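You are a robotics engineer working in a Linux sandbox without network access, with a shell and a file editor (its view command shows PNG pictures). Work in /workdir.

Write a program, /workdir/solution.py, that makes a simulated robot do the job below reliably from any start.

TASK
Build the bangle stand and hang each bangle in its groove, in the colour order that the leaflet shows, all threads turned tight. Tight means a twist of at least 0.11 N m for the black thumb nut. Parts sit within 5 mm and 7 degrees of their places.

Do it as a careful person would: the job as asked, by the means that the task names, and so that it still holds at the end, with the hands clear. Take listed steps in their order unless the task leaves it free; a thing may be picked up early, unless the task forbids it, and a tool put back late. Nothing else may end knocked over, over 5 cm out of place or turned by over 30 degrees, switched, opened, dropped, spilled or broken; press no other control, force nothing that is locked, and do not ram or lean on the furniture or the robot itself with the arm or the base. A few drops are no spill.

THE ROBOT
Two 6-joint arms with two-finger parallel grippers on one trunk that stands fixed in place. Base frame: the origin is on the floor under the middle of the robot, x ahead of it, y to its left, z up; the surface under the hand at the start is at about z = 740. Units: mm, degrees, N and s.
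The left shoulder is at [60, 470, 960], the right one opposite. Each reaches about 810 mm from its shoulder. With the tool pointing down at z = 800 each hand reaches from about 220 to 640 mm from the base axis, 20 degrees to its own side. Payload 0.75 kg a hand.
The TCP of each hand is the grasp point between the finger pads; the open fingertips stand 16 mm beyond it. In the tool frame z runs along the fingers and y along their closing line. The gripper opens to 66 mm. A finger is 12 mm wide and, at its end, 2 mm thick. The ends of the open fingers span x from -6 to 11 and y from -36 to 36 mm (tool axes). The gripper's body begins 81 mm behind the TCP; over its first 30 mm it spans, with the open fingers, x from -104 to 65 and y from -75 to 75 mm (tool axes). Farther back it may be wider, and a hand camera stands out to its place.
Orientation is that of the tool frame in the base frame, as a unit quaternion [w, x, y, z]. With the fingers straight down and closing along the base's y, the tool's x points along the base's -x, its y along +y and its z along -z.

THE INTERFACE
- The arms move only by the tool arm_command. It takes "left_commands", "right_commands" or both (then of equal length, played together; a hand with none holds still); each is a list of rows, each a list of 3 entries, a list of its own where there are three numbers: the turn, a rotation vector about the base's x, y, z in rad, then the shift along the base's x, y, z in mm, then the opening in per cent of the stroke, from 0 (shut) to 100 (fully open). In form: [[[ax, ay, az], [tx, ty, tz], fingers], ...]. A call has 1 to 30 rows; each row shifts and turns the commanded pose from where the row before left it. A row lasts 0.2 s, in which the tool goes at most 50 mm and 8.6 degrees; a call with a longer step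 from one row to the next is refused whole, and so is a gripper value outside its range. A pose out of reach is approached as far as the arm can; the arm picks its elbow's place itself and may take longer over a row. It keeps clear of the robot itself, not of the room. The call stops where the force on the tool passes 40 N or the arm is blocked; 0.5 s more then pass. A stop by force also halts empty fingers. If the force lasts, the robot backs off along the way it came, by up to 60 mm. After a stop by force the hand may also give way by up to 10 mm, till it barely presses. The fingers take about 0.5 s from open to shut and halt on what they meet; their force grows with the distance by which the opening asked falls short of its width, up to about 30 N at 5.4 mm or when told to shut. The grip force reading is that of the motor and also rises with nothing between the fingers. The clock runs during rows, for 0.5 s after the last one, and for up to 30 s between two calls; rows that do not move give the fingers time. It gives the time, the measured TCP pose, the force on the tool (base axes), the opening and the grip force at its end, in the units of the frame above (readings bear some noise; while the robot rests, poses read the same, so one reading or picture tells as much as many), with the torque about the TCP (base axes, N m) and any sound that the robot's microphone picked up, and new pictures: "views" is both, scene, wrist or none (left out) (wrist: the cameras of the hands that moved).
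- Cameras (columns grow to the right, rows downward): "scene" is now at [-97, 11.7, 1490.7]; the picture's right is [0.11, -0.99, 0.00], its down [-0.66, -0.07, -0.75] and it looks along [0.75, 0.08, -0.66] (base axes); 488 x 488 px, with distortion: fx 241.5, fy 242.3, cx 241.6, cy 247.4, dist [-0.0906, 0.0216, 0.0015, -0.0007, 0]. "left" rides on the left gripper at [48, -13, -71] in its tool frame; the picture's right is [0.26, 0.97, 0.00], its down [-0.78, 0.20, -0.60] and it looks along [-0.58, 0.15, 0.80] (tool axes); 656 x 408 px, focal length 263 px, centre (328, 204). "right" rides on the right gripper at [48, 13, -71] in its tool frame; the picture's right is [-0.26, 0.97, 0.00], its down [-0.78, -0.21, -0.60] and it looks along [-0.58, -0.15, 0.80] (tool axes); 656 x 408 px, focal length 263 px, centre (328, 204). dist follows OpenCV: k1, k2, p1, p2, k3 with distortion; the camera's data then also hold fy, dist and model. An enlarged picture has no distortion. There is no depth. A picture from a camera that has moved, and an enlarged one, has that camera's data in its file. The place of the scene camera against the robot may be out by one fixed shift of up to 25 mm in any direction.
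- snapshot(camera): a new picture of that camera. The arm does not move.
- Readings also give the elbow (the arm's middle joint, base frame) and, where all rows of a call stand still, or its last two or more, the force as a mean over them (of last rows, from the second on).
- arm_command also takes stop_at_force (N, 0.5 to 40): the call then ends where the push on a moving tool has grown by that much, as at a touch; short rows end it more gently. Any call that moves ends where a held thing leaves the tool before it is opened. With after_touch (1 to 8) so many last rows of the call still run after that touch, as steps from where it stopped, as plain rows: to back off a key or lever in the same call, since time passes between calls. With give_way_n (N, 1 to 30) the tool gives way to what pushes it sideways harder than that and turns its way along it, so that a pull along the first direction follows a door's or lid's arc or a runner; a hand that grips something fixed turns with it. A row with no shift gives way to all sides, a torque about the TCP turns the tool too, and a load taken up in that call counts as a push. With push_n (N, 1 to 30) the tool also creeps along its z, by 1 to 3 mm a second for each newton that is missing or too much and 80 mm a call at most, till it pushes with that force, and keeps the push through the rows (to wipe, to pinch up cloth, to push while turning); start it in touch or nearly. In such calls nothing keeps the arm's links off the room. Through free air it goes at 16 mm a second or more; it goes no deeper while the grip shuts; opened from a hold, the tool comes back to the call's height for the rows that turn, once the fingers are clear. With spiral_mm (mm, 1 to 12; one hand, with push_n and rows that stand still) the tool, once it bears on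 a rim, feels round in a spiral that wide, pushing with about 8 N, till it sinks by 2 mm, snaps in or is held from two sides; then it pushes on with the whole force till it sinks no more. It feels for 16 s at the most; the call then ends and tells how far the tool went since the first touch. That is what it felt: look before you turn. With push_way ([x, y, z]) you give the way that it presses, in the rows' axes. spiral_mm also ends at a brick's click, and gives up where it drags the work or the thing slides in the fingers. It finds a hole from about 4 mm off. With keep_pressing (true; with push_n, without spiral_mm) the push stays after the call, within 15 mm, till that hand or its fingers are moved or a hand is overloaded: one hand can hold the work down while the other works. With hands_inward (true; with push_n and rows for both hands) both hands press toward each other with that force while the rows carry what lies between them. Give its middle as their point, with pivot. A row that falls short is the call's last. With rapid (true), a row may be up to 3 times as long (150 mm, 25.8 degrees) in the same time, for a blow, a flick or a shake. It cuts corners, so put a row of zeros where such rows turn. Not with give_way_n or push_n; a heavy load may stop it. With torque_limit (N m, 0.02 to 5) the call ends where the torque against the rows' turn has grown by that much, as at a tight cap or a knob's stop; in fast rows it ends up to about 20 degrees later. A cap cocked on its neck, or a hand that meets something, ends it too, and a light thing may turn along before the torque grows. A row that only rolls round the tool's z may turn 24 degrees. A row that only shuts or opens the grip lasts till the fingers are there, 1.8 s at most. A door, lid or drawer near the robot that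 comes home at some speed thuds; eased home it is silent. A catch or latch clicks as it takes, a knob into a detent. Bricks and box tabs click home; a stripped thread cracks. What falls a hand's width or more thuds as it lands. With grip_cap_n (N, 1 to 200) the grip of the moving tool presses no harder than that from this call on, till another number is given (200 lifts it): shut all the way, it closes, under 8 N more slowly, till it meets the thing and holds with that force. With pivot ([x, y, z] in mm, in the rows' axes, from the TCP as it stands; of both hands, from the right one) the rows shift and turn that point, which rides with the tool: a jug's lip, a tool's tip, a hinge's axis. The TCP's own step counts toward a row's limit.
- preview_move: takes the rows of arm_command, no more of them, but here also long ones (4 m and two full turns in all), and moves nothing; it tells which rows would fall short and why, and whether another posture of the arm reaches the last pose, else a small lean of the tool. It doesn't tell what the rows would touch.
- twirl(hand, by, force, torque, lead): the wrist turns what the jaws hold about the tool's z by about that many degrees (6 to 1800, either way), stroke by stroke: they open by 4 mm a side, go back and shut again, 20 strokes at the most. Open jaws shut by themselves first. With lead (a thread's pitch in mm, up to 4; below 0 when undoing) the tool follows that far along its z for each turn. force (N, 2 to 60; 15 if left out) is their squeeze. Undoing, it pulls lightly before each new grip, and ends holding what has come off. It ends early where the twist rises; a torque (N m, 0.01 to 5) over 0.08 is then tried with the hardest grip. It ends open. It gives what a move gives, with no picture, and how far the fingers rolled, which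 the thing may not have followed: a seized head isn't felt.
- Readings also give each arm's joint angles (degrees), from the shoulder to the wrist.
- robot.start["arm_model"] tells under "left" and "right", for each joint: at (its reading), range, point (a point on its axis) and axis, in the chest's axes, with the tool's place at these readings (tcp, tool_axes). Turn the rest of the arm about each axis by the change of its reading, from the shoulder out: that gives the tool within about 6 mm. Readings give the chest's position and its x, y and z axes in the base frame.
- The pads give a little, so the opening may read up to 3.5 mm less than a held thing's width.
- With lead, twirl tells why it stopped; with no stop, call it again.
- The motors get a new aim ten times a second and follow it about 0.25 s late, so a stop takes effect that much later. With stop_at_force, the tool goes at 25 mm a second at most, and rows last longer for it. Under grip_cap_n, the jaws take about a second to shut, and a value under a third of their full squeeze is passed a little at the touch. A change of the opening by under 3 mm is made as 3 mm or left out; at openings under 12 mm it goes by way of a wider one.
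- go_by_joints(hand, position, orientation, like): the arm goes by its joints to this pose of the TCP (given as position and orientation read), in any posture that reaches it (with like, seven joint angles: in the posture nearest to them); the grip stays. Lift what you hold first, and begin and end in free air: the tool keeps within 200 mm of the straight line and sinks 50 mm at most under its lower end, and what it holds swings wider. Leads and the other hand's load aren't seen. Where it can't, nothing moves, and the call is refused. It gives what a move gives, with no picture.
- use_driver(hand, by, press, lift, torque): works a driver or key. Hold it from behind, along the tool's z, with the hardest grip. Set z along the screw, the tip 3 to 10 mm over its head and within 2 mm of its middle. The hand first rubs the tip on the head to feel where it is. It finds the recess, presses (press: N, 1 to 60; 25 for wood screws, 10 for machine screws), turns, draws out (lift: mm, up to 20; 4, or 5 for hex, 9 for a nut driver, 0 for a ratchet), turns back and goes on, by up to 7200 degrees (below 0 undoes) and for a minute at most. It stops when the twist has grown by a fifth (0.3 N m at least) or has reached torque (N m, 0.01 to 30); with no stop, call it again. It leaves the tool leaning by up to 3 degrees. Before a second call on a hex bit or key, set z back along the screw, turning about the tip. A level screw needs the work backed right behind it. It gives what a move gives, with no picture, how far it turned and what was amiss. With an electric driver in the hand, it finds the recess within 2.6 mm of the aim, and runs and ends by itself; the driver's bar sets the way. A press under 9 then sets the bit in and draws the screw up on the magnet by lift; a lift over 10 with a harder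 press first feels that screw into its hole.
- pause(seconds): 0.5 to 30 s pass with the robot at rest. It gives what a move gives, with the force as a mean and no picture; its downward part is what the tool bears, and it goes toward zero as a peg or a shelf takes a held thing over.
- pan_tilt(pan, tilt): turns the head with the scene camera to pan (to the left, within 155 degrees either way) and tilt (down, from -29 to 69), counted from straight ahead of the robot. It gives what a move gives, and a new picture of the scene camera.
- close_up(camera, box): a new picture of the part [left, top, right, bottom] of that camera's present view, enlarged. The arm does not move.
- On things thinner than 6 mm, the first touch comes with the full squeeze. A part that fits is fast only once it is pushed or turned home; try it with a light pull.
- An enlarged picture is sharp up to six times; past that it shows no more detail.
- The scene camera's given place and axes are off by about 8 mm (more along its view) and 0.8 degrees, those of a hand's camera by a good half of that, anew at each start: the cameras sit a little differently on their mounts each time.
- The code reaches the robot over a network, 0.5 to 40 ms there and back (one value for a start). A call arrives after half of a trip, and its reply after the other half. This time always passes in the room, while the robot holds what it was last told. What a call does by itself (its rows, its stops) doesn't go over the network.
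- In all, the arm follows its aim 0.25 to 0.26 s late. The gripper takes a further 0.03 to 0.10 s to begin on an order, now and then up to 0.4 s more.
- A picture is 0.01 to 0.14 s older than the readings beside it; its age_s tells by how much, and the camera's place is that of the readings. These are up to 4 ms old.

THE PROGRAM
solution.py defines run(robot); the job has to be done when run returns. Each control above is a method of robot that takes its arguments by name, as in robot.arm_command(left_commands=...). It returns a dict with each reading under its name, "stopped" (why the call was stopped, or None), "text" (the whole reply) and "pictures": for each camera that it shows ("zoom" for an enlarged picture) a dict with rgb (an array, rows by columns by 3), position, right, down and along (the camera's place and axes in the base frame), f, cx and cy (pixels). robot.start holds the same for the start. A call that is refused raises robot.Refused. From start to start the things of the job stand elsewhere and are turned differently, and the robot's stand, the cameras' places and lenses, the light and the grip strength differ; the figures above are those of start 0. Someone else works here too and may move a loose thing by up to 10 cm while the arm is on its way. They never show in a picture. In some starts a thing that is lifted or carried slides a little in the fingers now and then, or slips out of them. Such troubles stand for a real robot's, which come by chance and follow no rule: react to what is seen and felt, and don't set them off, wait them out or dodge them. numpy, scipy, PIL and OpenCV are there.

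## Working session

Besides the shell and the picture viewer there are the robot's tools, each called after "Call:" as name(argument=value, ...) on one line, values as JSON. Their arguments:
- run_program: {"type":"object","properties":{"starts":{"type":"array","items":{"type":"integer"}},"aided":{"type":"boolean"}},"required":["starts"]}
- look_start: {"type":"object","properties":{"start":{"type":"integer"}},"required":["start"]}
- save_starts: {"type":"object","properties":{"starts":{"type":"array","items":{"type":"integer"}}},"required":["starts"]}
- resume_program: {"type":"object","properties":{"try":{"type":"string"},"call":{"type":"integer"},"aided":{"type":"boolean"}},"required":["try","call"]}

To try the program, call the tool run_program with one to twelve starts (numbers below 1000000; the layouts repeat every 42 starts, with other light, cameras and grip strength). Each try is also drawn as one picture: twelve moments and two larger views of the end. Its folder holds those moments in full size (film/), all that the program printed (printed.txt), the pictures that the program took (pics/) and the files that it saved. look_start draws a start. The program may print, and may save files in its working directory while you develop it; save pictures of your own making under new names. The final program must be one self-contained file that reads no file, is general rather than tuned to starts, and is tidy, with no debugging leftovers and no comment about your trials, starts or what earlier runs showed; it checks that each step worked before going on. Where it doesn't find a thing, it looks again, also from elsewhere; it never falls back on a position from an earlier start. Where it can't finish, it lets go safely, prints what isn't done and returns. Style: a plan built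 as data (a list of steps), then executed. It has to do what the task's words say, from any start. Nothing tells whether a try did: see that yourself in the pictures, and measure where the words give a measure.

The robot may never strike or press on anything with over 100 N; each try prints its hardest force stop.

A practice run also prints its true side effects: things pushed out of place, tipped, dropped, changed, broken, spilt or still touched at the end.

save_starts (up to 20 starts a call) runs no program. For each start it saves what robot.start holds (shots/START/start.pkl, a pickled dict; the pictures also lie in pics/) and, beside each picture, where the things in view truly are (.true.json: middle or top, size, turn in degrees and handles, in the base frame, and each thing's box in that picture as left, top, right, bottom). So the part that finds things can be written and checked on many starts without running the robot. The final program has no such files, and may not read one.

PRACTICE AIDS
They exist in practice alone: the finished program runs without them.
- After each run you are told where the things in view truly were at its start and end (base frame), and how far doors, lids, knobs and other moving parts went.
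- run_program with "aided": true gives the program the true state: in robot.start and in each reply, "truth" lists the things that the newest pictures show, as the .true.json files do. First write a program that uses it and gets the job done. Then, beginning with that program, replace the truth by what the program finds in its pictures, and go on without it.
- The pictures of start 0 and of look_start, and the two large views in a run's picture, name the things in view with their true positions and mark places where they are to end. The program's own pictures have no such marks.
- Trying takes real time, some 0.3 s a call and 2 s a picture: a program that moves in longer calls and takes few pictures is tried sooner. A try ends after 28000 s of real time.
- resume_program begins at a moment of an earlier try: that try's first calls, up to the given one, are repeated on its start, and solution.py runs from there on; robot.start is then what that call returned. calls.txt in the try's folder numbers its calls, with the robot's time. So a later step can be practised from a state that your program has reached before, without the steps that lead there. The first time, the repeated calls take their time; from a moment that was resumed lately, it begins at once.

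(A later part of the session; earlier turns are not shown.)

Call:
run_program(starts=[88,90,126,93], aided=true)

```text
start 88: the program ran to its end; ended at 174 s after 196 calls; force stops 0; side effects: bs post2 is still touched; picture: runs/029_start88/film.png
truly, at the start (base frame, mm): bangle stand foot middle [499.0, 81.0, 752.0], turned 75.0 degrees; price sign middle [585.0, -282.0, 772.0], turned -88.0 degrees; short post middle [561.0, 288.0, 801.0], turned -106.0 degrees; long velvet roll middle [365.0, 388.0, 764.0], turned -110.0 degrees; red bangle middle [492.0, -223.0, 777.0], turned -88.0 degrees; orange bangle middle [397.0, -143.0, 777.0], turned -88.0 degrees; yellow bangle middle [403.0, -311.0, 777.0], turned -88.0 degrees; green bangle middle [493.0, -265.0, 777.0], turned -88.0 degrees; middling post middle [597.0, 419.0, 826.0], turned -106.0 degrees; long velvet roll middle [599.0, 475.0, 760.0], turned 164.0 degrees; teal bangle middle [400.0, -227.0, 777.0], turned -88.0 degrees; blue bangle middle [489.0, -139.0, 777.0], turned -88.0 degrees; purple bangle middle [495.0, -307.0, 777.0], turned -88.0 degrees; pink bangle middle [398.0, -185.0, 777.0], turned -88.0 degrees; tall post middle [579.0, 353.0, 851.0], turned -106.0 degrees; short velvet roll middle [468.0, 322.0, 764.0], turned 92.0 degrees
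truly, at the end (base frame, mm): bangle stand foot middle [379.0, 41.0, 752.0], turned 0.0 degrees; price sign middle [379.0, -64.0, 777.0], turned 0.0 degrees; short post middle [515.0, 204.0, 801.0], turned -91.0 degrees; long velvet roll middle [304.0, 248.0, 771.0], turned -84.0 degrees; red bangle middle [492.0, -223.0, 777.0], turned -88.0 degrees; orange bangle middle [397.0, -143.0, 777.0], turned -88.0 degrees; yellow bangle middle [404.0, -311.0, 777.0], turned -88.0 degrees; green bangle middle [494.0, -265.0, 777.0], turned -88.0 degrees; middling post middle [518.0, 339.0, 826.0], turned -91.0 degrees; long velvet roll middle [601.0, 473.0, 756.0], turned 161.0 degrees; teal bangle middle [401.0, -227.0, 777.0], turned -88.0 degrees; blue bangle middle [489.0, -139.0, 777.0], turned -88.0 degrees; purple bangle middle [496.0, -307.0, 777.0], turned -88.0 degrees; pink bangle middle [399.0, -185.0, 777.0], turned -88.0 degrees; tall post middle [520.0, 262.0, 851.0], turned -91.0 degrees; short velvet roll middle [411.0, 213.0, 771.0], turned 106.0 degrees
66.6, 265.8, 746.9], [-0.0, 0.0, 1.0])
   161 travel right [240.9, -181.3, 1021.3] tilt 44 q [61, -22, 131, -8, 27, 8] off [1.1, 0.3, 1.4]
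   163 sight right True 1.0 225 chg [0.2, 0.0] res [[0.5, 0.3], [0.4, 0.2], [1.2, 0.2], [1.5, 0.3], [0.7, 0.1], [0.3, 0.0], [0.3, 0.1], [0.8, 0.1], [0.1, 0.1], [0.6, 0.1], [0.4, 0.1]]
   164 travel left [560.8, 244.3, 846.5] tilt 20 q [28, 49, 55, -17, 83, -68] off [0.7, -0.6, 2.8]
   165   identify short post [566.5, 265.5, 797.5] 1.02
   165 sight_part [-5.6, -2.1, 0.8] 13.6 0.52 40
   168 settle [-0.5, 0.7, -2.3] -> [-0.4, 0.5, -0.1] 0.3 n 2 
   170 settle [0.8, -1.1, 1.9] -> [0.7, -0.4, -0.1] 0.5 n 1 
   171 grip 16.0
Trying to put the short post in its place: the left arm was stopped: stopped in row 13 (left hand): the held thing left the tool; the commanded pose is now the measured one
   175 travel left [290.0, 440.0, 1060.0] tilt 0 q [2, -24, 111, 3, 93, 7] off [3.0, -3.0, 14.8]
   176 travel right [290.0, -430.0, 1060.0] tilt 0 q [15, -21, 111, 1, 90, 12] off [-0.6, 0.6, -1.8]
   177 foot [375.9, 17.3] 89.4 0.87 vs expected [0.9, 0.3]
   179   identify short post [569.0, 194.9, 752.0] 0.87
   180   identify short post [541.5, 187.4, 752.0] 0.86
   181   identify short post [561.5, 264.9, 752.0] 0.49
   182   identify short post [524.0, 182.4, 794.6] 0.91
   183   identify short post [411.5, 189.9, 794.6] 0.52
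   183 find short post [514.0, 124.9, 805.8] False
   184 travel left [489.6, 157.7, 987.2] tilt 1 q [32, 36, 49, 3, 98, 3] off [0.5, 0.6, 6.3]
   186   identify short post [519.0, 180.9, 794.6] 1.25
   187   identify short post [536.5, 264.9, 752.0] 0.55
   188   identify short post [524.0, 251.9, 794.6] 0.5
   189   identify short post [542.5, 264.4, 794.6] 0.68
   190   identify short post [514.0, 182.4, 752.0] 1.21
   191   identify short post [539.0, 182.4, 752.0] 1.36
   191 find short post [514.0, 124.9, 805.8] ([520.4, 179.7, 740.7], [0.0, -0.0, 1.0])
   192 travel right [280.2, -202.5, 1021.3] tilt 44 q [44, -20, 129, 28, 32, -43] off [2.5, -1.1, 0.3]
   194 sight right True 0.92 202 chg [0.1, 0.0] res [[0.5, 0.3], [0.4, 0.2], [1.3, 0.2], [1.5, 0.3], [0.6, 0.1], [0.3, 0.0], [0.3, 0.1], [0.8, 0.1], [0.1, 0.1], [0.7, 0.1], [0.4, 0.1], [0.3, 0.1]]
   195 travel left [517.1, 196.5, 842.2] tilt 20 q [21, 32, 80, 26, 57, -76] off [13.4, -9.0, 47.8]
   196   identify short post [518.8, 179.8, 791.3] 0.88
Trying to put the short post in its place: the short post is no longer where it was
GAVE UP
real 381

start 90: the program ran to its end; ended at 326 s after 415 calls; force stops 0; side effects: none; picture: runs/029_start90/film.png
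truly, at the start (base frame, mm): bangle stand foot middle [598.0, -60.0, 752.0], turned -88.0 degrees; price sign middle [695.0, -377.0, 772.0], turned -90.0 degrees; short post middle [683.0, 202.0, 801.0], turned -89.0 degrees; long velvet roll middle [476.0, 193.0, 764.0], turned -85.0 degrees; red bangle middle [603.0, -315.0, 777.0], turned -90.0 degrees; orange bangle middle [511.0, -231.0, 777.0], turned -90.0 degrees; yellow bangle middle [511.0, -399.0, 777.0], turned -90.0 degrees; green bangle middle [603.0, -357.0, 777.0], turned -90.0 degrees; middling post middle [681.0, 338.0, 826.0], turned -89.0 degrees; long velvet roll middle [546.0, 269.0, 764.0], turned -89.0 degrees; teal bangle middle [511.0, -315.0, 777.0], turned -90.0 degrees; blue bangle middle [603.0, -231.0, 777.0], turned -90.0 degrees; purple bangle middle [603.0, -399.0, 777.0], turned -90.0 degrees; pink bangle middle [511.0, -273.0, 777.0], turned -90.0 degrees; tall post middle [682.0, 270.0, 851.0], turned -89.0 degrees; short velvet roll middle [623.0, 227.0, 764.0], turned -73.0 degrees
truly, at the end (base frame, mm): bangle stand foot middle [484.0, -39.0, 752.0], turned -13.0 degrees; price sign middle [460.0, -141.0, 777.0], turned -13.0 degrees; short post middle [458.0, -18.0, 772.0], turned 90.0 degrees; long velvet roll middle [475.0, 193.0, 764.0], turned -86.0 degrees; red bangle middle [603.0, -316.0, 778.0], turned -90.0 degrees; orange bangle middle [511.0, -233.0, 778.0], turned -90.0 degrees; yellow bangle middle [512.0, -401.0, 777.0], turned -90.0 degrees; green bangle middle [604.0, -358.0, 778.0], turned -90.0 degrees; middling post middle [681.0, 338.0, 826.0], turned -89.0 degrees; long velvet roll middle [546.0, 269.0, 764.0], turned -89.0 degrees; teal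 bangle middle [512.0, -317.0, 777.0], turned -90.0 degrees; blue bangle middle [603.0, -232.0, 778.0], turned -90.0 degrees; purple bangle middle [604.0, -400.0, 778.0], turned -90.0 degrees; pink bangle middle [511.0, -275.0, 778.0], turned -90.0 degrees; tall post middle [682.0, 270.0, 851.0], turned -89.0 degrees; short velvet roll middle [623.0, 227.0, 764.0], turned -73.0 degrees
 short post [741.2, -390.0, 740.0] False
   380   identify short post [698.8, 482.5, 752.0] 0.58
   381   identify short post [788.8, 467.5, 752.0] 0.51
   382   identify short post [691.2, 515.0, 752.0] 0.36
   383   identify short post [748.8, 467.5, 752.0] 0.48
   384   identify short post [778.8, 540.0, 794.6] 0.5
   385   identify short post [738.8, 442.5, 752.0] 0.0
   385 find short post [741.2, 390.0, 740.0] False
   386 travel right [468.0, -163.6, 987.2] tilt 1 q [36, 40, 44, 1, 98, -2] off [-2.9, 1.0, -1.5]
   388   identify short post [353.8, -32.5, 752.0] 0.39
   389   identify short post [351.2, -0.0, 752.0] 0.0
   390   identify short post [359.2, 7.0, 794.6] 0.0
   391   identify short post [501.2, -237.0, 794.6] 0.0
   392   identify short post [575.8, -269.5, 794.6] 0.39
   392 find short post [491.2, -130.0, 740.0] False
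   393 travel right [290.0, -430.0, 1060.0] tilt 0 q [10, -18, 108, 2, 91, 9] off [0.6, -1.7, 2.2]
   394 travel left [467.7, 163.4, 987.2] tilt 1 q [35, 37, 49, 0, 96, -1] off [-1.9, 2.0, 0.1]
   396   identify short post [351.2, 10.0, 752.0] 0.12
   397   identify short post [356.2, 30.0, 752.0] 0.0
   398   identify short post [356.8, 13.0, 794.6] 0.36
   399   identify short post [518.8, 166.0, 794.6] 0.0
   400   identify short post [361.8, 46.5, 794.6] 0.0
   400 find short post [491.2, 130.0, 740.0] False
   401 travel left [290.0, 440.0, 1060.0] tilt 0 q [7, -20, 111, 0, 90, 7] off [1.4, -1.4, 1.4]
   402 travel right [605.6, -210.6, 934.7] tilt 29 q [24, 40, 59, 2, 53, -3] off [0.0, 0.1, 0.4]
   404   identify short post [816.2, -147.5, 752.0] 0.0
   405   identify short post [851.2, -150.0, 752.0] 0.0
   406   identify short post [856.2, -255.0, 752.0] 0.0
   407   identify short post [803.8, -112.5, 752.0] 0.0
   408   identify short post [866.2, -217.5, 752.0] 0.0
   409   identify short post [841.2, -220.0, 752.0] 0.0
   409 find short post [741.2, -130.0, 740.0] False
   410 travel right [290.0, -430.0, 1060.0] tilt 0 q [11, -18, 109, 1, 90, 10] off [1.7, 1.5, -1.2]
   411 travel left [560.4, 231.0, 984.2] tilt 29 q [24, 24, 76, 1, 52, -1] off [-1.3, 2.5, -2.8]
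   413   identify short post [813.8, 5.0, 752.0] 0.0
   414   identify short post [806.2, 267.5, 794.6] 0.0
   414 find short post [741.2, 130.0, 740.0] False
   415 travel left [290.0, 440.0, 1060.0] tilt 0 q [7, -20, 111, 0, 89, 7] off [2.4, -1.9, 1.0]
Trying to put the short post in its place: the short post is nowhere to be seen
GAVE UP
real 774

start 126: the program ran to its end; ended at 308 s after 421 calls; force stops 0; side effects: bs post2 is still touched; picture: runs/029_start126/film.png
truly, at the start (base frame, mm): bangle stand foot middle [459.0, 92.0, 752.0], turned -87.0 degrees; price sign middle [526.0, -270.0, 772.0], turned -80.0 degrees; short post middle [528.0, 290.0, 801.0], turned -102.0 degrees; long velvet roll middle [320.0, 355.0, 764.0], turned 91.0 degrees; red bangle middle [426.0, -224.0, 777.0], turned -80.0 degrees; orange bangle middle [321.0, -156.0, 777.0], turned -80.0 degrees; yellow bangle middle [349.0, -322.0, 777.0], turned -80.0 degrees; green bangle middle [433.0, -265.0, 777.0], turned -80.0 degrees; middling post middle [557.0, 423.0, 826.0], turned -102.0 degrees; long velvet roll middle [410.0, 384.0, 764.0], turned -102.0 degrees; teal bangle middle [335.0, -239.0, 777.0], turned -80.0 degrees; blue bangle middle [412.0, -141.0, 777.0], turned -80.0 degrees; purple bangle middle [440.0, -307.0, 777.0], turned -80.0 degrees; pink bangle middle [328.0, -198.0, 777.0], turned -80.0 degrees; tall post middle [543.0, 356.0, 851.0], turned -102.0 degrees; short velvet roll middle [482.0, 319.0, 764.0], turned -108.0 degrees
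truly, at the end (base frame, mm): bangle stand foot middle [339.0, 29.0, 752.0], turned 13.0 degrees; price sign middle [364.0, -73.0, 777.0], turned 13.0 degrees; short post middle [354.0, -34.0, 797.0], turned 103.0 degrees; long velvet roll middle [320.0, 355.0, 764.0], turned 91.0 degrees; red bangle middle [424.0, -225.0, 777.0], turned -81.0 degrees; orange bangle middle [320.0, -156.0, 777.0], turned -81.0 degrees; yellow bangle middle [346.0, -322.0, 777.0], turned -81.0 degrees; green bangle middle [431.0, -266.0, 777.0], turned -81.0 degrees; middling post middle [336.0, 44.0, 822.0], turned -77.0 degrees; long velvet roll middle [409.0, 384.0, 764.0], turned -102.0 degrees; teal bangle middle [332.0, -239.0, 777.0], turned -81.0 degrees; blue bangle middle [411.0, -142.0, 777.0], turned -81.0 degrees; purple bangle middle [437.0, -308.0, 777.0], turned -81.0 degrees; pink bangle middle [326.0, -198.0, 777.0], turned -81.0 degrees; tall post middle [314.0, 122.0, 847.0], turned -166.0 degrees; short velvet roll middle [482.0, 319.0, 764.0], turned -108.0 degrees
-1.9] 0.3 n 4 NO
   345 measure [(0.81, 255), (0.99, 273)] chg [1.3, 0.5] at [-0.9, 0.1, 2.1] [-0.0, 0.4, 0.4] drift [1.2, 0.8, 2.2] par [0.1, 0.1]
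   350 measure [(0.82, 248), (0.99, 264)] chg [0.5, 0.4] at [-1.0, 0.3, 2.4] [-0.4, -0.9, -0.3] drift [0.9, 0.9, 2.1] par [0.2, 0.0]
   355 measure [(0.78, 266), (0.99, 275)] chg [0.4, 0.8] at [-1.1, 0.1, 2.5] [-0.2, 2.0, 0.5] drift [1.0, 0.9, 2.3] par [0.1, 0.0]
   360 measure [(0.81, 263), (0.99, 241)] chg [0.6, 0.5] at [-1.0, 0.2, 2.5] [0.8, -0.2, -0.7] drift [1.0, 0.9, 2.3] par [0.1, 0.0]
   365 measure [(0.74, 242), (0.99, 275)] chg [0.1, 0.1] at [-1.0, -0.0, 2.3] [-1.4, 0.6, -0.2] drift [1.0, 0.8, 2.2] par [0.2, 0.0]
Trying to put the tall post in its place: the tall post does not go home
   368 measure [(0.77, 245), (0.99, 275)] chg [0.2, 0.0] at [-0.9, -0.1, 2.1] [-1.4, 0.5, -0.2] drift [1.0, 0.8, 2.2] par [0.1, 0.0]
   373 measure [(0.82, 260), (0.99, 271)] chg [0.4, 0.2] at [-0.8, 0.1, 2.1] [-0.1, 0.0, -0.4] drift [0.8, 0.9, 2.3] par [0.1, 0.0]
   378 measure [(0.79, 243), (0.99, 264)] chg [1.0, 0.3] at [-1.0, 0.3, 2.7] [-0.5, -1.0, -0.1] drift [0.7, 0.9, 2.2] par [0.2, 0.0]
   383 measure [(0.79, 270), (0.99, 271)] chg [0.8, 0.6] at [-1.0, 0.3, 2.2] [-0.1, 1.7, 0.1] drift [1.0, 0.9, 2.4] par [0.1, 0.0]
   388 measure [(0.81, 267), (0.99, 263)] chg [0.4, 0.3] at [-0.9, 0.2, 2.3] [0.9, -0.1, -0.5] drift [1.0, 0.9, 2.3] par [0.1, 0.0]
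   393 measure [(0.77, 243), (0.99, 275)] chg [0.6, 0.3] at [-0.9, 0.0, 2.2] [-1.5, 0.6, -0.1] drift [1.0, 0.8, 2.3] par [0.2, 0.0]
Trying to put the tall post in its place: the tall post does not go home
   396 measure [(0.77, 242), (0.99, 277)] chg [0.1, 0.0] at [-0.8, -0.0, 2.1] [-1.5, 0.7, -0.1] drift [1.0, 0.8, 2.3] par [0.0, 0.0]
   401 measure [(0.84, 258), (0.99, 270)] chg [0.9, 0.4] at [-0.8, 0.1, 2.3] [-0.2, 0.4, -0.5] drift [0.9, 0.9, 2.3] par [0.1, 0.0]
   406 measure [(0.81, 243), (0.99, 260)] chg [0.7, 0.3] at [-1.0, 0.3, 2.8] [-0.6, -0.8, -0.2] drift [0.6, 0.9, 2.1] par [0.1, 0.0]
   411 measure [(0.78, 266), (0.99, 273)] chg [0.3, 0.6] at [-1.1, 0.2, 2.5] [-0.1, 2.0, 0.3] drift [1.1, 0.9, 2.4] par [0.1, 0.0]
   416 measure [(0.82, 260), (0.99, 232)] chg [0.1, 0.5] at [-1.1, 0.3, 2.4] [1.0, -0.2, -0.7] drift [1.1, 0.7, 2.2] par [0.0, 0.0]
   421 measure [(0.78, 246), (0.99, 275)] chg [0.4, 0.1] at [-0.9, -0.1, 2.7] [-1.7, 0.7, -0.1] drift [0.9, 0.9, 2.3] par [0.1, 0.0]
Trying to put the tall post in its place: the tall post does not go home
GAVE UP
real 713

start 93: the program ran to its end; ended at 284 s after 398 calls; force stops 0; side effects: bs roll0 is still touched; picture: runs/029_start93/film.png
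truly, at the start (base frame, mm): bangle stand foot middle [504.0, 9.0, 752.0], turned -88.0 degrees; price sign middle [593.0, -349.0, 772.0], turned -92.0 degrees; short post middle [601.0, 245.0, 801.0], turned -100.0 degrees; long velvet roll middle [418.0, 348.0, 764.0], turned -100.0 degrees; red bangle middle [504.0, -283.0, 777.0], turned -92.0 degrees; orange bangle middle [415.0, -196.0, 777.0], turned -92.0 degrees; yellow bangle middle [409.0, -364.0, 777.0], turned -92.0 degrees; green bangle middle [503.0, -325.0, 777.0], turned -92.0 degrees; middling post middle [625.0, 379.0, 826.0], turned -100.0 degrees; long velvet roll middle [479.0, 336.0, 764.0], turned -100.0 degrees; teal bangle middle [412.0, -280.0, 777.0], turned -92.0 degrees; blue bangle middle [507.0, -199.0, 777.0], turned -92.0 degrees; purple bangle middle [501.0, -367.0, 777.0], turned -92.0 degrees; pink bangle middle [414.0, -238.0, 777.0], turned -92.0 degrees; tall post middle [613.0, 312.0, 851.0], turned -100.0 degrees; short velvet roll middle [513.0, 240.0, 764.0], turned 82.0 degrees
truly, at the end (base frame, mm): bangle stand foot middle [363.0, -6.0, 752.0], turned 3.0 degrees; price sign middle [368.0, -110.0, 777.0], turned 3.0 degrees; short post middle [366.0, -72.0, 797.0], turned -177.0 degrees; long velvet roll middle [367.0, -73.0, 820.0], turned -178.0 degrees; red bangle middle [504.0, -283.0, 777.0], turned -92.0 degrees; orange bangle middle [415.0, -196.0, 777.0], turned -92.0 degrees; yellow bangle middle [409.0, -364.0, 777.0], turned -92.0 degrees; green bangle middle [503.0, -325.0, 777.0], turned -92.0 degrees; middling post middle [362.0, 9.0, 822.0], turned -177.0 degrees; long velvet roll middle [479.0, 337.0, 764.0], turned -100.0 degrees; teal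 bangle middle [412.0, -280.0, 777.0], turned -92.0 degrees; blue bangle middle [507.0, -199.0, 777.0], turned -92.0 degrees; purple bangle middle [501.0, -367.0, 777.0], turned -92.0 degrees; pink bangle middle [414.0, -238.0, 777.0], turned -92.0 degrees; tall post middle [359.0, 89.0, 847.0], turned -177.0 degrees; short velvet roll middle [513.0, 240.0, 764.0], turned 82.0 degrees
re [(0.35, 119), (0.75, 107)] chg [0.8, 0.6] at [1.2, -0.7, 47.1] [0.5, 0.4, 0.1] drift [1.6, 0.1, 0.6] par [0.2, 0.0]
   321 measure [(0.4, 135), (0.6, 105)] chg [0.9, 1.6] at [1.1, -0.6, 47.3] [0.1, 0.9, -1.4] drift [1.0, 1.1, 1.3] par [0.5, 0.4]
   327 settle [0.6, 0.9, 1.8] -> [-0.5, 0.2, 1.0] 1.9 n 6 NO
   331 settle [-0.5, 0.2, 7.5] -> [0.1, -0.5, 3.4] 1.9 n 4 NO
   333 settle [0.5, -0.5, 5.9] -> [-0.4, -0.2, 0.8] 0.2 n 1 
   336 measure [(0.37, 117), (0.67, 104)] chg [0.6, 0.7] at [-0.3, 1.1, 48.2] [0.5, -0.2, 0.4] drift [1.1, 0.8, 1.1] par [0.2, 0.2]
   340 measure [(0.36, 110), (1.0, 105)] chg [2.3, 2.6] at [-0.4, 1.0, 48.3] [0.4, 0.7, 0.3] drift [1.0, 0.7, 1.3] par [0.2, 0.1]
   346 settle [-1.1, -0.6, 2.8] -> [0.1, -1.0, 3.4] 0.4 n 6 NO
   348 settle [0.1, -1.0, 9.9] -> [-0.1, 0.2, 0.4] 0.3 n 2 
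   352 measure [(0.35, 104), (0.0, 69)] chg [0.7, 0.7] at [0.7, 0.8, 33.4] [0.3, -0.5, 0.5] drift [1.2, 0.7, 1.1] par [0.0, 0.1]
   356 measure [(0.3, 99), (0.0, 69)] chg [2.3, 2.2] at [1.2, 0.7, 32.6] [-0.1, 1.3, 0.1] drift [0.4, 0.7, 1.2] par [0.0, 0.1]
   362 settle [-0.7, 0.9, 1.1] -> [0.3, -0.2, 0.4] 1.3 n 6 NO
   366 settle [0.3, -0.2, 6.9] -> [-0.3, 1.0, -1.6] 0.9 n 4 NO
   371 measure [(0.3, 68), (0.42, 14)] chg [1.2, 0.6] at [1.1, 3.5, 0.2] [-1.3, 1.6, -0.4] drift [1.4, 0.5, 0.5] par [0.2, 1.7]
   375 measure [(0.17, 49), (0.65, 20)] chg [2.6, 6.3] at [-0.4, 1.0, -0.8] [1.1, 0.4, 1.0] drift [0.7, 0.1, 0.3] par [0.1, 0.2]
Trying to put the low roll in its place: the long roll is not seen in the left hand
   378 measure [(0.3, 65), (0.42, 14)] chg [1.0, 0.4] at [1.2, 3.7, 0.3] [-1.2, 1.6, -0.3] drift [1.2, 0.4, 0.6] par [0.1, 0.5]
   382 measure [(0.27, 59), (0.42, 15)] chg [4.8, 5.8] at [1.2, 3.4, 0.2] [-1.1, 0.7, 0.0] drift [0.9, 0.5, 0.9] par [0.1, 0.3]
   387 measure [(0.27, 61), (0.96, 23)] chg [0.4, 0.5] at [-0.1, 0.6, 0.8] [0.9, 0.1, -0.1] drift [0.9, 0.5, 0.7] par [0.1, 1.1]
   391 measure [(0.09, 28), (0.96, 39)] chg [1.4, 1.3] at [-3.4, -4.4, -4.9] [8.6, -1.0, 1.6] drift [0.3, 0.1, 0.1] par [0.0, 0.3]
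Trying to put the low roll in its place: the long roll is not seen in the left hand
   394 measure [(0.29, 66), (0.95, 21)] chg [0.5, 0.4] at [-0.1, 0.6, 0.8] [0.9, -0.3, 0.1] drift [1.2, 0.5, 0.6] par [0.1, 0.3]
   398 measure [(0.24, 57), (0.92, 38)] chg [4.2, 1.4] at [-1.4, -1.2, -2.1] [0.3, 1.0, 0.5] drift [1.1, 0.4, 0.8] par [0.0, 0.4]
Trying to put the low roll in its place: the long roll is not seen in the left hand
GAVE UP
real 664
```

```bash
cd /workdir/runs; cat > /tmp/pp.sh <<'EOF'
#!/bin/bash
# pp run from to
sed -n "/^== $2 /,/^== $3 /p" /workdir/runs/$1/printed.txt | sed -e 's/ res \[\[.*\], \[\([^]]*\)\]\]$/ res..[\1]/' -e 's/, /,/g' -e 's/^ *//' | cut -c1-170 | awk '/ identify /{printf "%s ", $NF; next}{print}'
EOF
chmod +x /tmp/pp.sh; /tmp/pp.sh 029_start88 5 8 | head -62; cat /tmp/mock_a.txt
```

```text
== 5 set the foot where both arms reach it (call 79,sim 64,real 155,cpu 11)
1.2 0.46 83 find long roll [482.0,358.0,748.0] ([608.1,456.1,755.9],[-0.0,0.0,1.0])
84 slide left [112.1,-2.7,9.0] to [366.8,6.8] 89.2 13
85 travel left [389.7,89.9,818.0] tilt 0 q [45,36,83,3,62,125] off [-0.8,3.0,-0.8]
90 settle [0.9,-2.8,2.0] -> [-0.5,-0.1,0.3] 0.2 n 2 
92 grip 16.6
94 foot [491.0,57.2] 159.7 0.93 vs expected [15.8,8.2]
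96 foot [465.4,56.3] 150.9 0.99 vs expected [2.5,1.3]
98 foot [437.8,53.4] 139.4 0.96 vs expected [8.7,5.0]
100 foot [416.3,43.7] 121.5 0.99 vs expected [2.6,1.6]
102 foot [393.3,29.3] 103.9 0.99 vs expected [0.4,0.1]
104 foot [376.8,18.3] 89.4 1.0 vs expected [0.8,0.2]
== 6 put the sign in its place (call 109,sim 86,real 206,cpu 15)
110 travel left [270.1,293.7,1036.3] tilt 44 q [10,-38,138,44,58,-65] off [1.5,-0.8,0.9]
112 sight left True 0.95 235 chg [1.9,0.4] res..[0.8,0.1]
113 travel right [575.6,-312.5,844.9] tilt 4 q [20,45,62,0,70,104] off [-0.2,-1.3,1.8]
114 sight_part [0.1,-2.0,-1.3] 0.6 1.0 104
116 settle [1.9,-1.6,1.6] -> [-0.1,0.3,-0.0] 0.7 n 1 
118 settle [-0.8,-0.4,-1.1] -> [0.5,0.0,0.5] 0.3 n 1 
119 grip 3.5
121 grip 2.9
123 travel right [378.3,-86.7,834.0] tilt 0 q [52,41,71,0,67,48] off [0.6,0.5,0.5]
127 measure [(0.89,291),(0.95,250)] chg [1.3,0.3] at [1.5,-1.7,30.7] [-0.3,-0.0,0.5] drift [0.8,0.8,2.3] par [0.6,0.3]
129 settle [0.6,1.3,0.7] -> [-0.5,-0.3,0.5] 0.1 n 1 
132 measure [(0.87,277),(0.95,214)] chg [0.4,0.6] at [-0.1,0.4,12.9] [-0.2,0.6,0.0] drift [0.9,0.8,2.4] par [0.2,0.0]
136 settle [-0.4,-0.1,2.4] -> [-0.1,0.2,-0.9] 0.6 n 4 
139 settle [-0.1,0.2,5.6] -> [0.4,0.0,-0.6] 0.8 n 3 
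144 measure [(0.73,132),(0.95,220)] chg [1.7,1.8] at [-1.2,-0.6,0.4] [0.6,0.5,-1.4] drift [0.3,0.9,2.7] par [0.1,0.0]
149 measure [(0.83,276),(0.96,266)] chg [1.1,1.2] at [-0.6,-0.0,0.9] [-0.3,1.1,0.2] drift [0.8,0.9,2.8] par [0.1,0.0]
== 7 put the short post in its place (call 149,sim 118,real 269,cpu 17)
150 travel right [281.3,-202.4,1021.4] tilt 44 q [44,-20,129,29,31,-44] off [0.7,0.8,0.5]
151 foot [376.0,18.3] 89.1 1.0 vs expected [1.3,0.0]
152 sight right True 0.99 215 chg [0.8,0.2] res..[0.7,0.1]
153 travel left [557.3,243.2,850.2] tilt 20 q [28,49,55,-16,84,-69] off [2.3,1.3,3.4]
0.88 Trying to put the short post in its place: the short post is no longer where it was
155 travel left [290.0,440.0,1060.0] tilt 0 q [1,-24,114,3,91,6] off [0.6,0.5,-2.9]
156 travel right [290.0,-430.0,1060.0] tilt 0 q [15,-21,112,0,89,11] off [-0.6,0.2,-2.4]
0.63 1.27 160 find short post [562.6,264.0,801.0] ([566.6,265.8,746.9],[-0.0,0.0,1.0])
161 travel right [240.9,-181.3,1021.3] tilt 44 q [61,-22,131,-8,27,8] off [1.1,0.3,1.4]
163 sight right True 1.0 225 chg [0.2,0.0] res..[0.4,0.1]
164 travel left [560.8,244.3,846.5] tilt 20 q [28,49,55,-17,83,-68] off [0.7,-0.6,2.8]
1.02 165 sight_part [-5.6,-2.1,0.8] 13.6 0.52 40
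168 settle [-0.5,0.7,-2.3] -> [-0.4,0.5,-0.1] 0.3 n 2 
170 settle [0.8,-1.1,1.9] -> [0.7,-0.4,-0.1] 0.5 n 1 
171 grip 16.0
Trying to put the short post in its place: the left arm was stopped: stopped in row 13 (left hand): the held thing left the tool; the commanded pose is now the measured o
175 travel left [290.0,440.0,1060.0] tilt 0 q [2,-24,111,3,93,7] off [3.0,-3.0,14.8]
176 travel right [290.0,-430.0,1060.0] tilt 0 q [15,-21,111,1,90,12] off [-0.6,0.6,-1.8]
177 foot [375.9,17.3] 89.4 0.87 vs expected [0.9,0.3]
0.87 0.86 0.49 0.91 0.52 183 find short post [514.0,124.9,805.8] False
184 travel left [489.6,157.7,987.2] tilt 1 q [32,36,49,3,98,3] off [0.5,0.6,6.3]
1.25 0.55 0.5 0.68 1.21 1.36 191 find short post [514.0,124.9,805.8] ([520.4,179.7,740.7],[0.0,-0.0,1.0])
192 travel right [280.2,-202.5,1021.3] tilt 44 q [44,-20,129,28,32,-43] off [2.5,-1.1,0.3]
194 sight right True 0.92 202 chg [0.1,0.0] res..[0.3,0.1]
195 travel left [517.1,196.5,842.2] tilt 20 q [21,32,80,26,57,-76] off [13.4,-9.0,47.8]
0.88 Trying to put the short post in its place: the short post is no longer where it was
GAVE UP
real 381
Trying to put the low roll in its place: the long roll cannot be taken where it lies
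Trying to put the low roll in its place: the long roll cannot be taken where it lies
Trying to put the low roll in its place: the long roll cannot be taken where it lies
Trying to put the low roll in its place: the long roll cannot be taken where it lies
Trying to put the low roll in its place: the long roll cannot be taken where it lies
6 BAD put low roll 16 foot [475. -48.] 78 edge 380 t 198 cpu 19 calls 258 pics 141
     [put short post] short post put down
Trying to put the middle nut in its place: the nut lies otherwise than it seemed
Trying to put the top nut in its place: the nut cannot be taken where it lies
Trying to put the top nut in its place: the nut cannot be taken where it lies
Trying to put the top nut in its place: the nut cannot be taken where it lies
Trying to put the top nut in its place: the nut cannot be taken where it lies
Trying to put the top nut in its place: the nut cannot be taken where it lies
7 BAD put top nut 11 foot [407.  28.] 87 edge 330 t 481 cpu 43 calls 485 pics 252
     [turn the middle nut tight] nut off centre by -4
Trying to put the low nut in its place: the nut lies otherwise than it seemed
Trying to put the top nut in its place: the nut cannot be taken where it lies
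Trying to put the top nut in its place: the nut cannot be taken where it lies
Trying to put the top nut in its place: the nut cannot be taken where it lies
Trying to put the top nut in its place: the nut cannot be taken where it lies
Trying to put the top nut in its place: the nut cannot be taken where it lies
11 BAD put top nut 11 foot [407.  52.] 86 edge 330 t 491 cpu 50 calls 484 pics 249
Trying to put the top roll in its place: the short roll cannot be taken where it lies
Trying to put the top roll in its place: the short roll cannot be taken where it lies
Trying to put the top roll in its place: the short roll cannot be taken where it lies
Trying to put the top roll in its place: the short roll cannot be taken where it lies
Trying to put the top roll in its place: the short roll cannot be taken where it lies
12 BAD put top roll 14 foot [453.  65.] 59 edge 330 t 240 cpu 26 calls 323 pics 174
Trying to put the low roll in its place: there is no way to bring the long roll to its place
Trying to put the low roll in its place: there is no way to bring the long roll to its place
Trying to put the low roll in its place: there is no way to bring the long roll to its place
Trying to put the low roll in its place: there is no way to bring the long roll to its place
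Trying to put the low roll in its place: there is no way to bring the long roll to its place
14 BAD put low roll 16 foot [400. -24.] 90 edge 330 t 444 cpu 42 calls 469 pics 153
     [put low roll] long roll put down
     [put low roll] left palm hits ['long roll']
Trying to put the sign in its place: the sign cannot be taken where it lies
Trying to put the sign in its place: the sign cannot be taken where it lies
Trying to put the sign in its place: the sign cannot be taken where it lies
Trying to put the sign in its place: the sign cannot be taken where it lies
Trying to put the sign in its place: the sign cannot be taken where it lies
15 BAD put sign 20 foot [451. -66.] -175 edge 330 t 89 cpu 14 calls 120 pics 75
Trying to put the sign in its place: the sign cannot be taken where it lies
Trying to put the sign in its place: the sign cannot be taken where it lies
Trying to put the sign in its place: the sign cannot be taken where it lies
Trying to put the sign in its place: the sign cannot be taken where it lies
Trying to put the sign in its place: the sign cannot be taken where it lies
22 BAD put sign 20 foot [448. -46.] -172 edge 330 t 68 cpu 11 calls 101 pics 67
Trying to put the sign in its place: the sign cannot be taken where it lies
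Trying to put the sign in its place: the sign cannot be taken where it lies
Trying to put the sign in its place: the sign cannot be taken where it lies
Trying to put the sign in its place: the sign cannot be taken where it lies
Trying to put the sign in its place: the sign cannot be taken where it lies
27 BAD put sign 20 foot [454. -51.] -167 edge 330 t 127 cpu 16 calls 166 pics 96
Trying to put the low roll in its place: there is no way to bring the long roll to its place
Trying to put the low roll in its place: there is no way to bring the long roll to its place
Trying to put the low roll in its place: there is no way to bring the long roll to its place
Trying to put the low roll in its place: there is no way to bring the long roll to its place
Trying to put the low roll in its place: there is no way to bring the long roll to its place
29 BAD put low roll 16 foot [407. -23.] 90 edge 330 t 565 cpu 46 calls 512 pics 161
     [put low roll] long roll put down
Trying to put the short post in its place: the short post is not seen in the left hand
Trying to put the short post in its place: the short post is not seen in the left hand
Trying to put the short post in its place: the short post is not seen in the left hand
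Trying to put the short post in its place: the short post is not seen in the left hand
Trying to put the top nut in its place: the nut cannot be taken where it lies
Trying to put the top nut in its place: the nut cannot be taken where it lies
Trying to put the top nut in its place: the nut cannot be taken where it lies
Trying to put the top nut in its place: the nut cannot be taken where it lies
Trying to put the top nut in its place: the nut cannot be taken where it lies
31 BAD put top nut 12 foot [425.  94.] 76 edge 330 t 500 cpu 46 calls 547 pics 293
```

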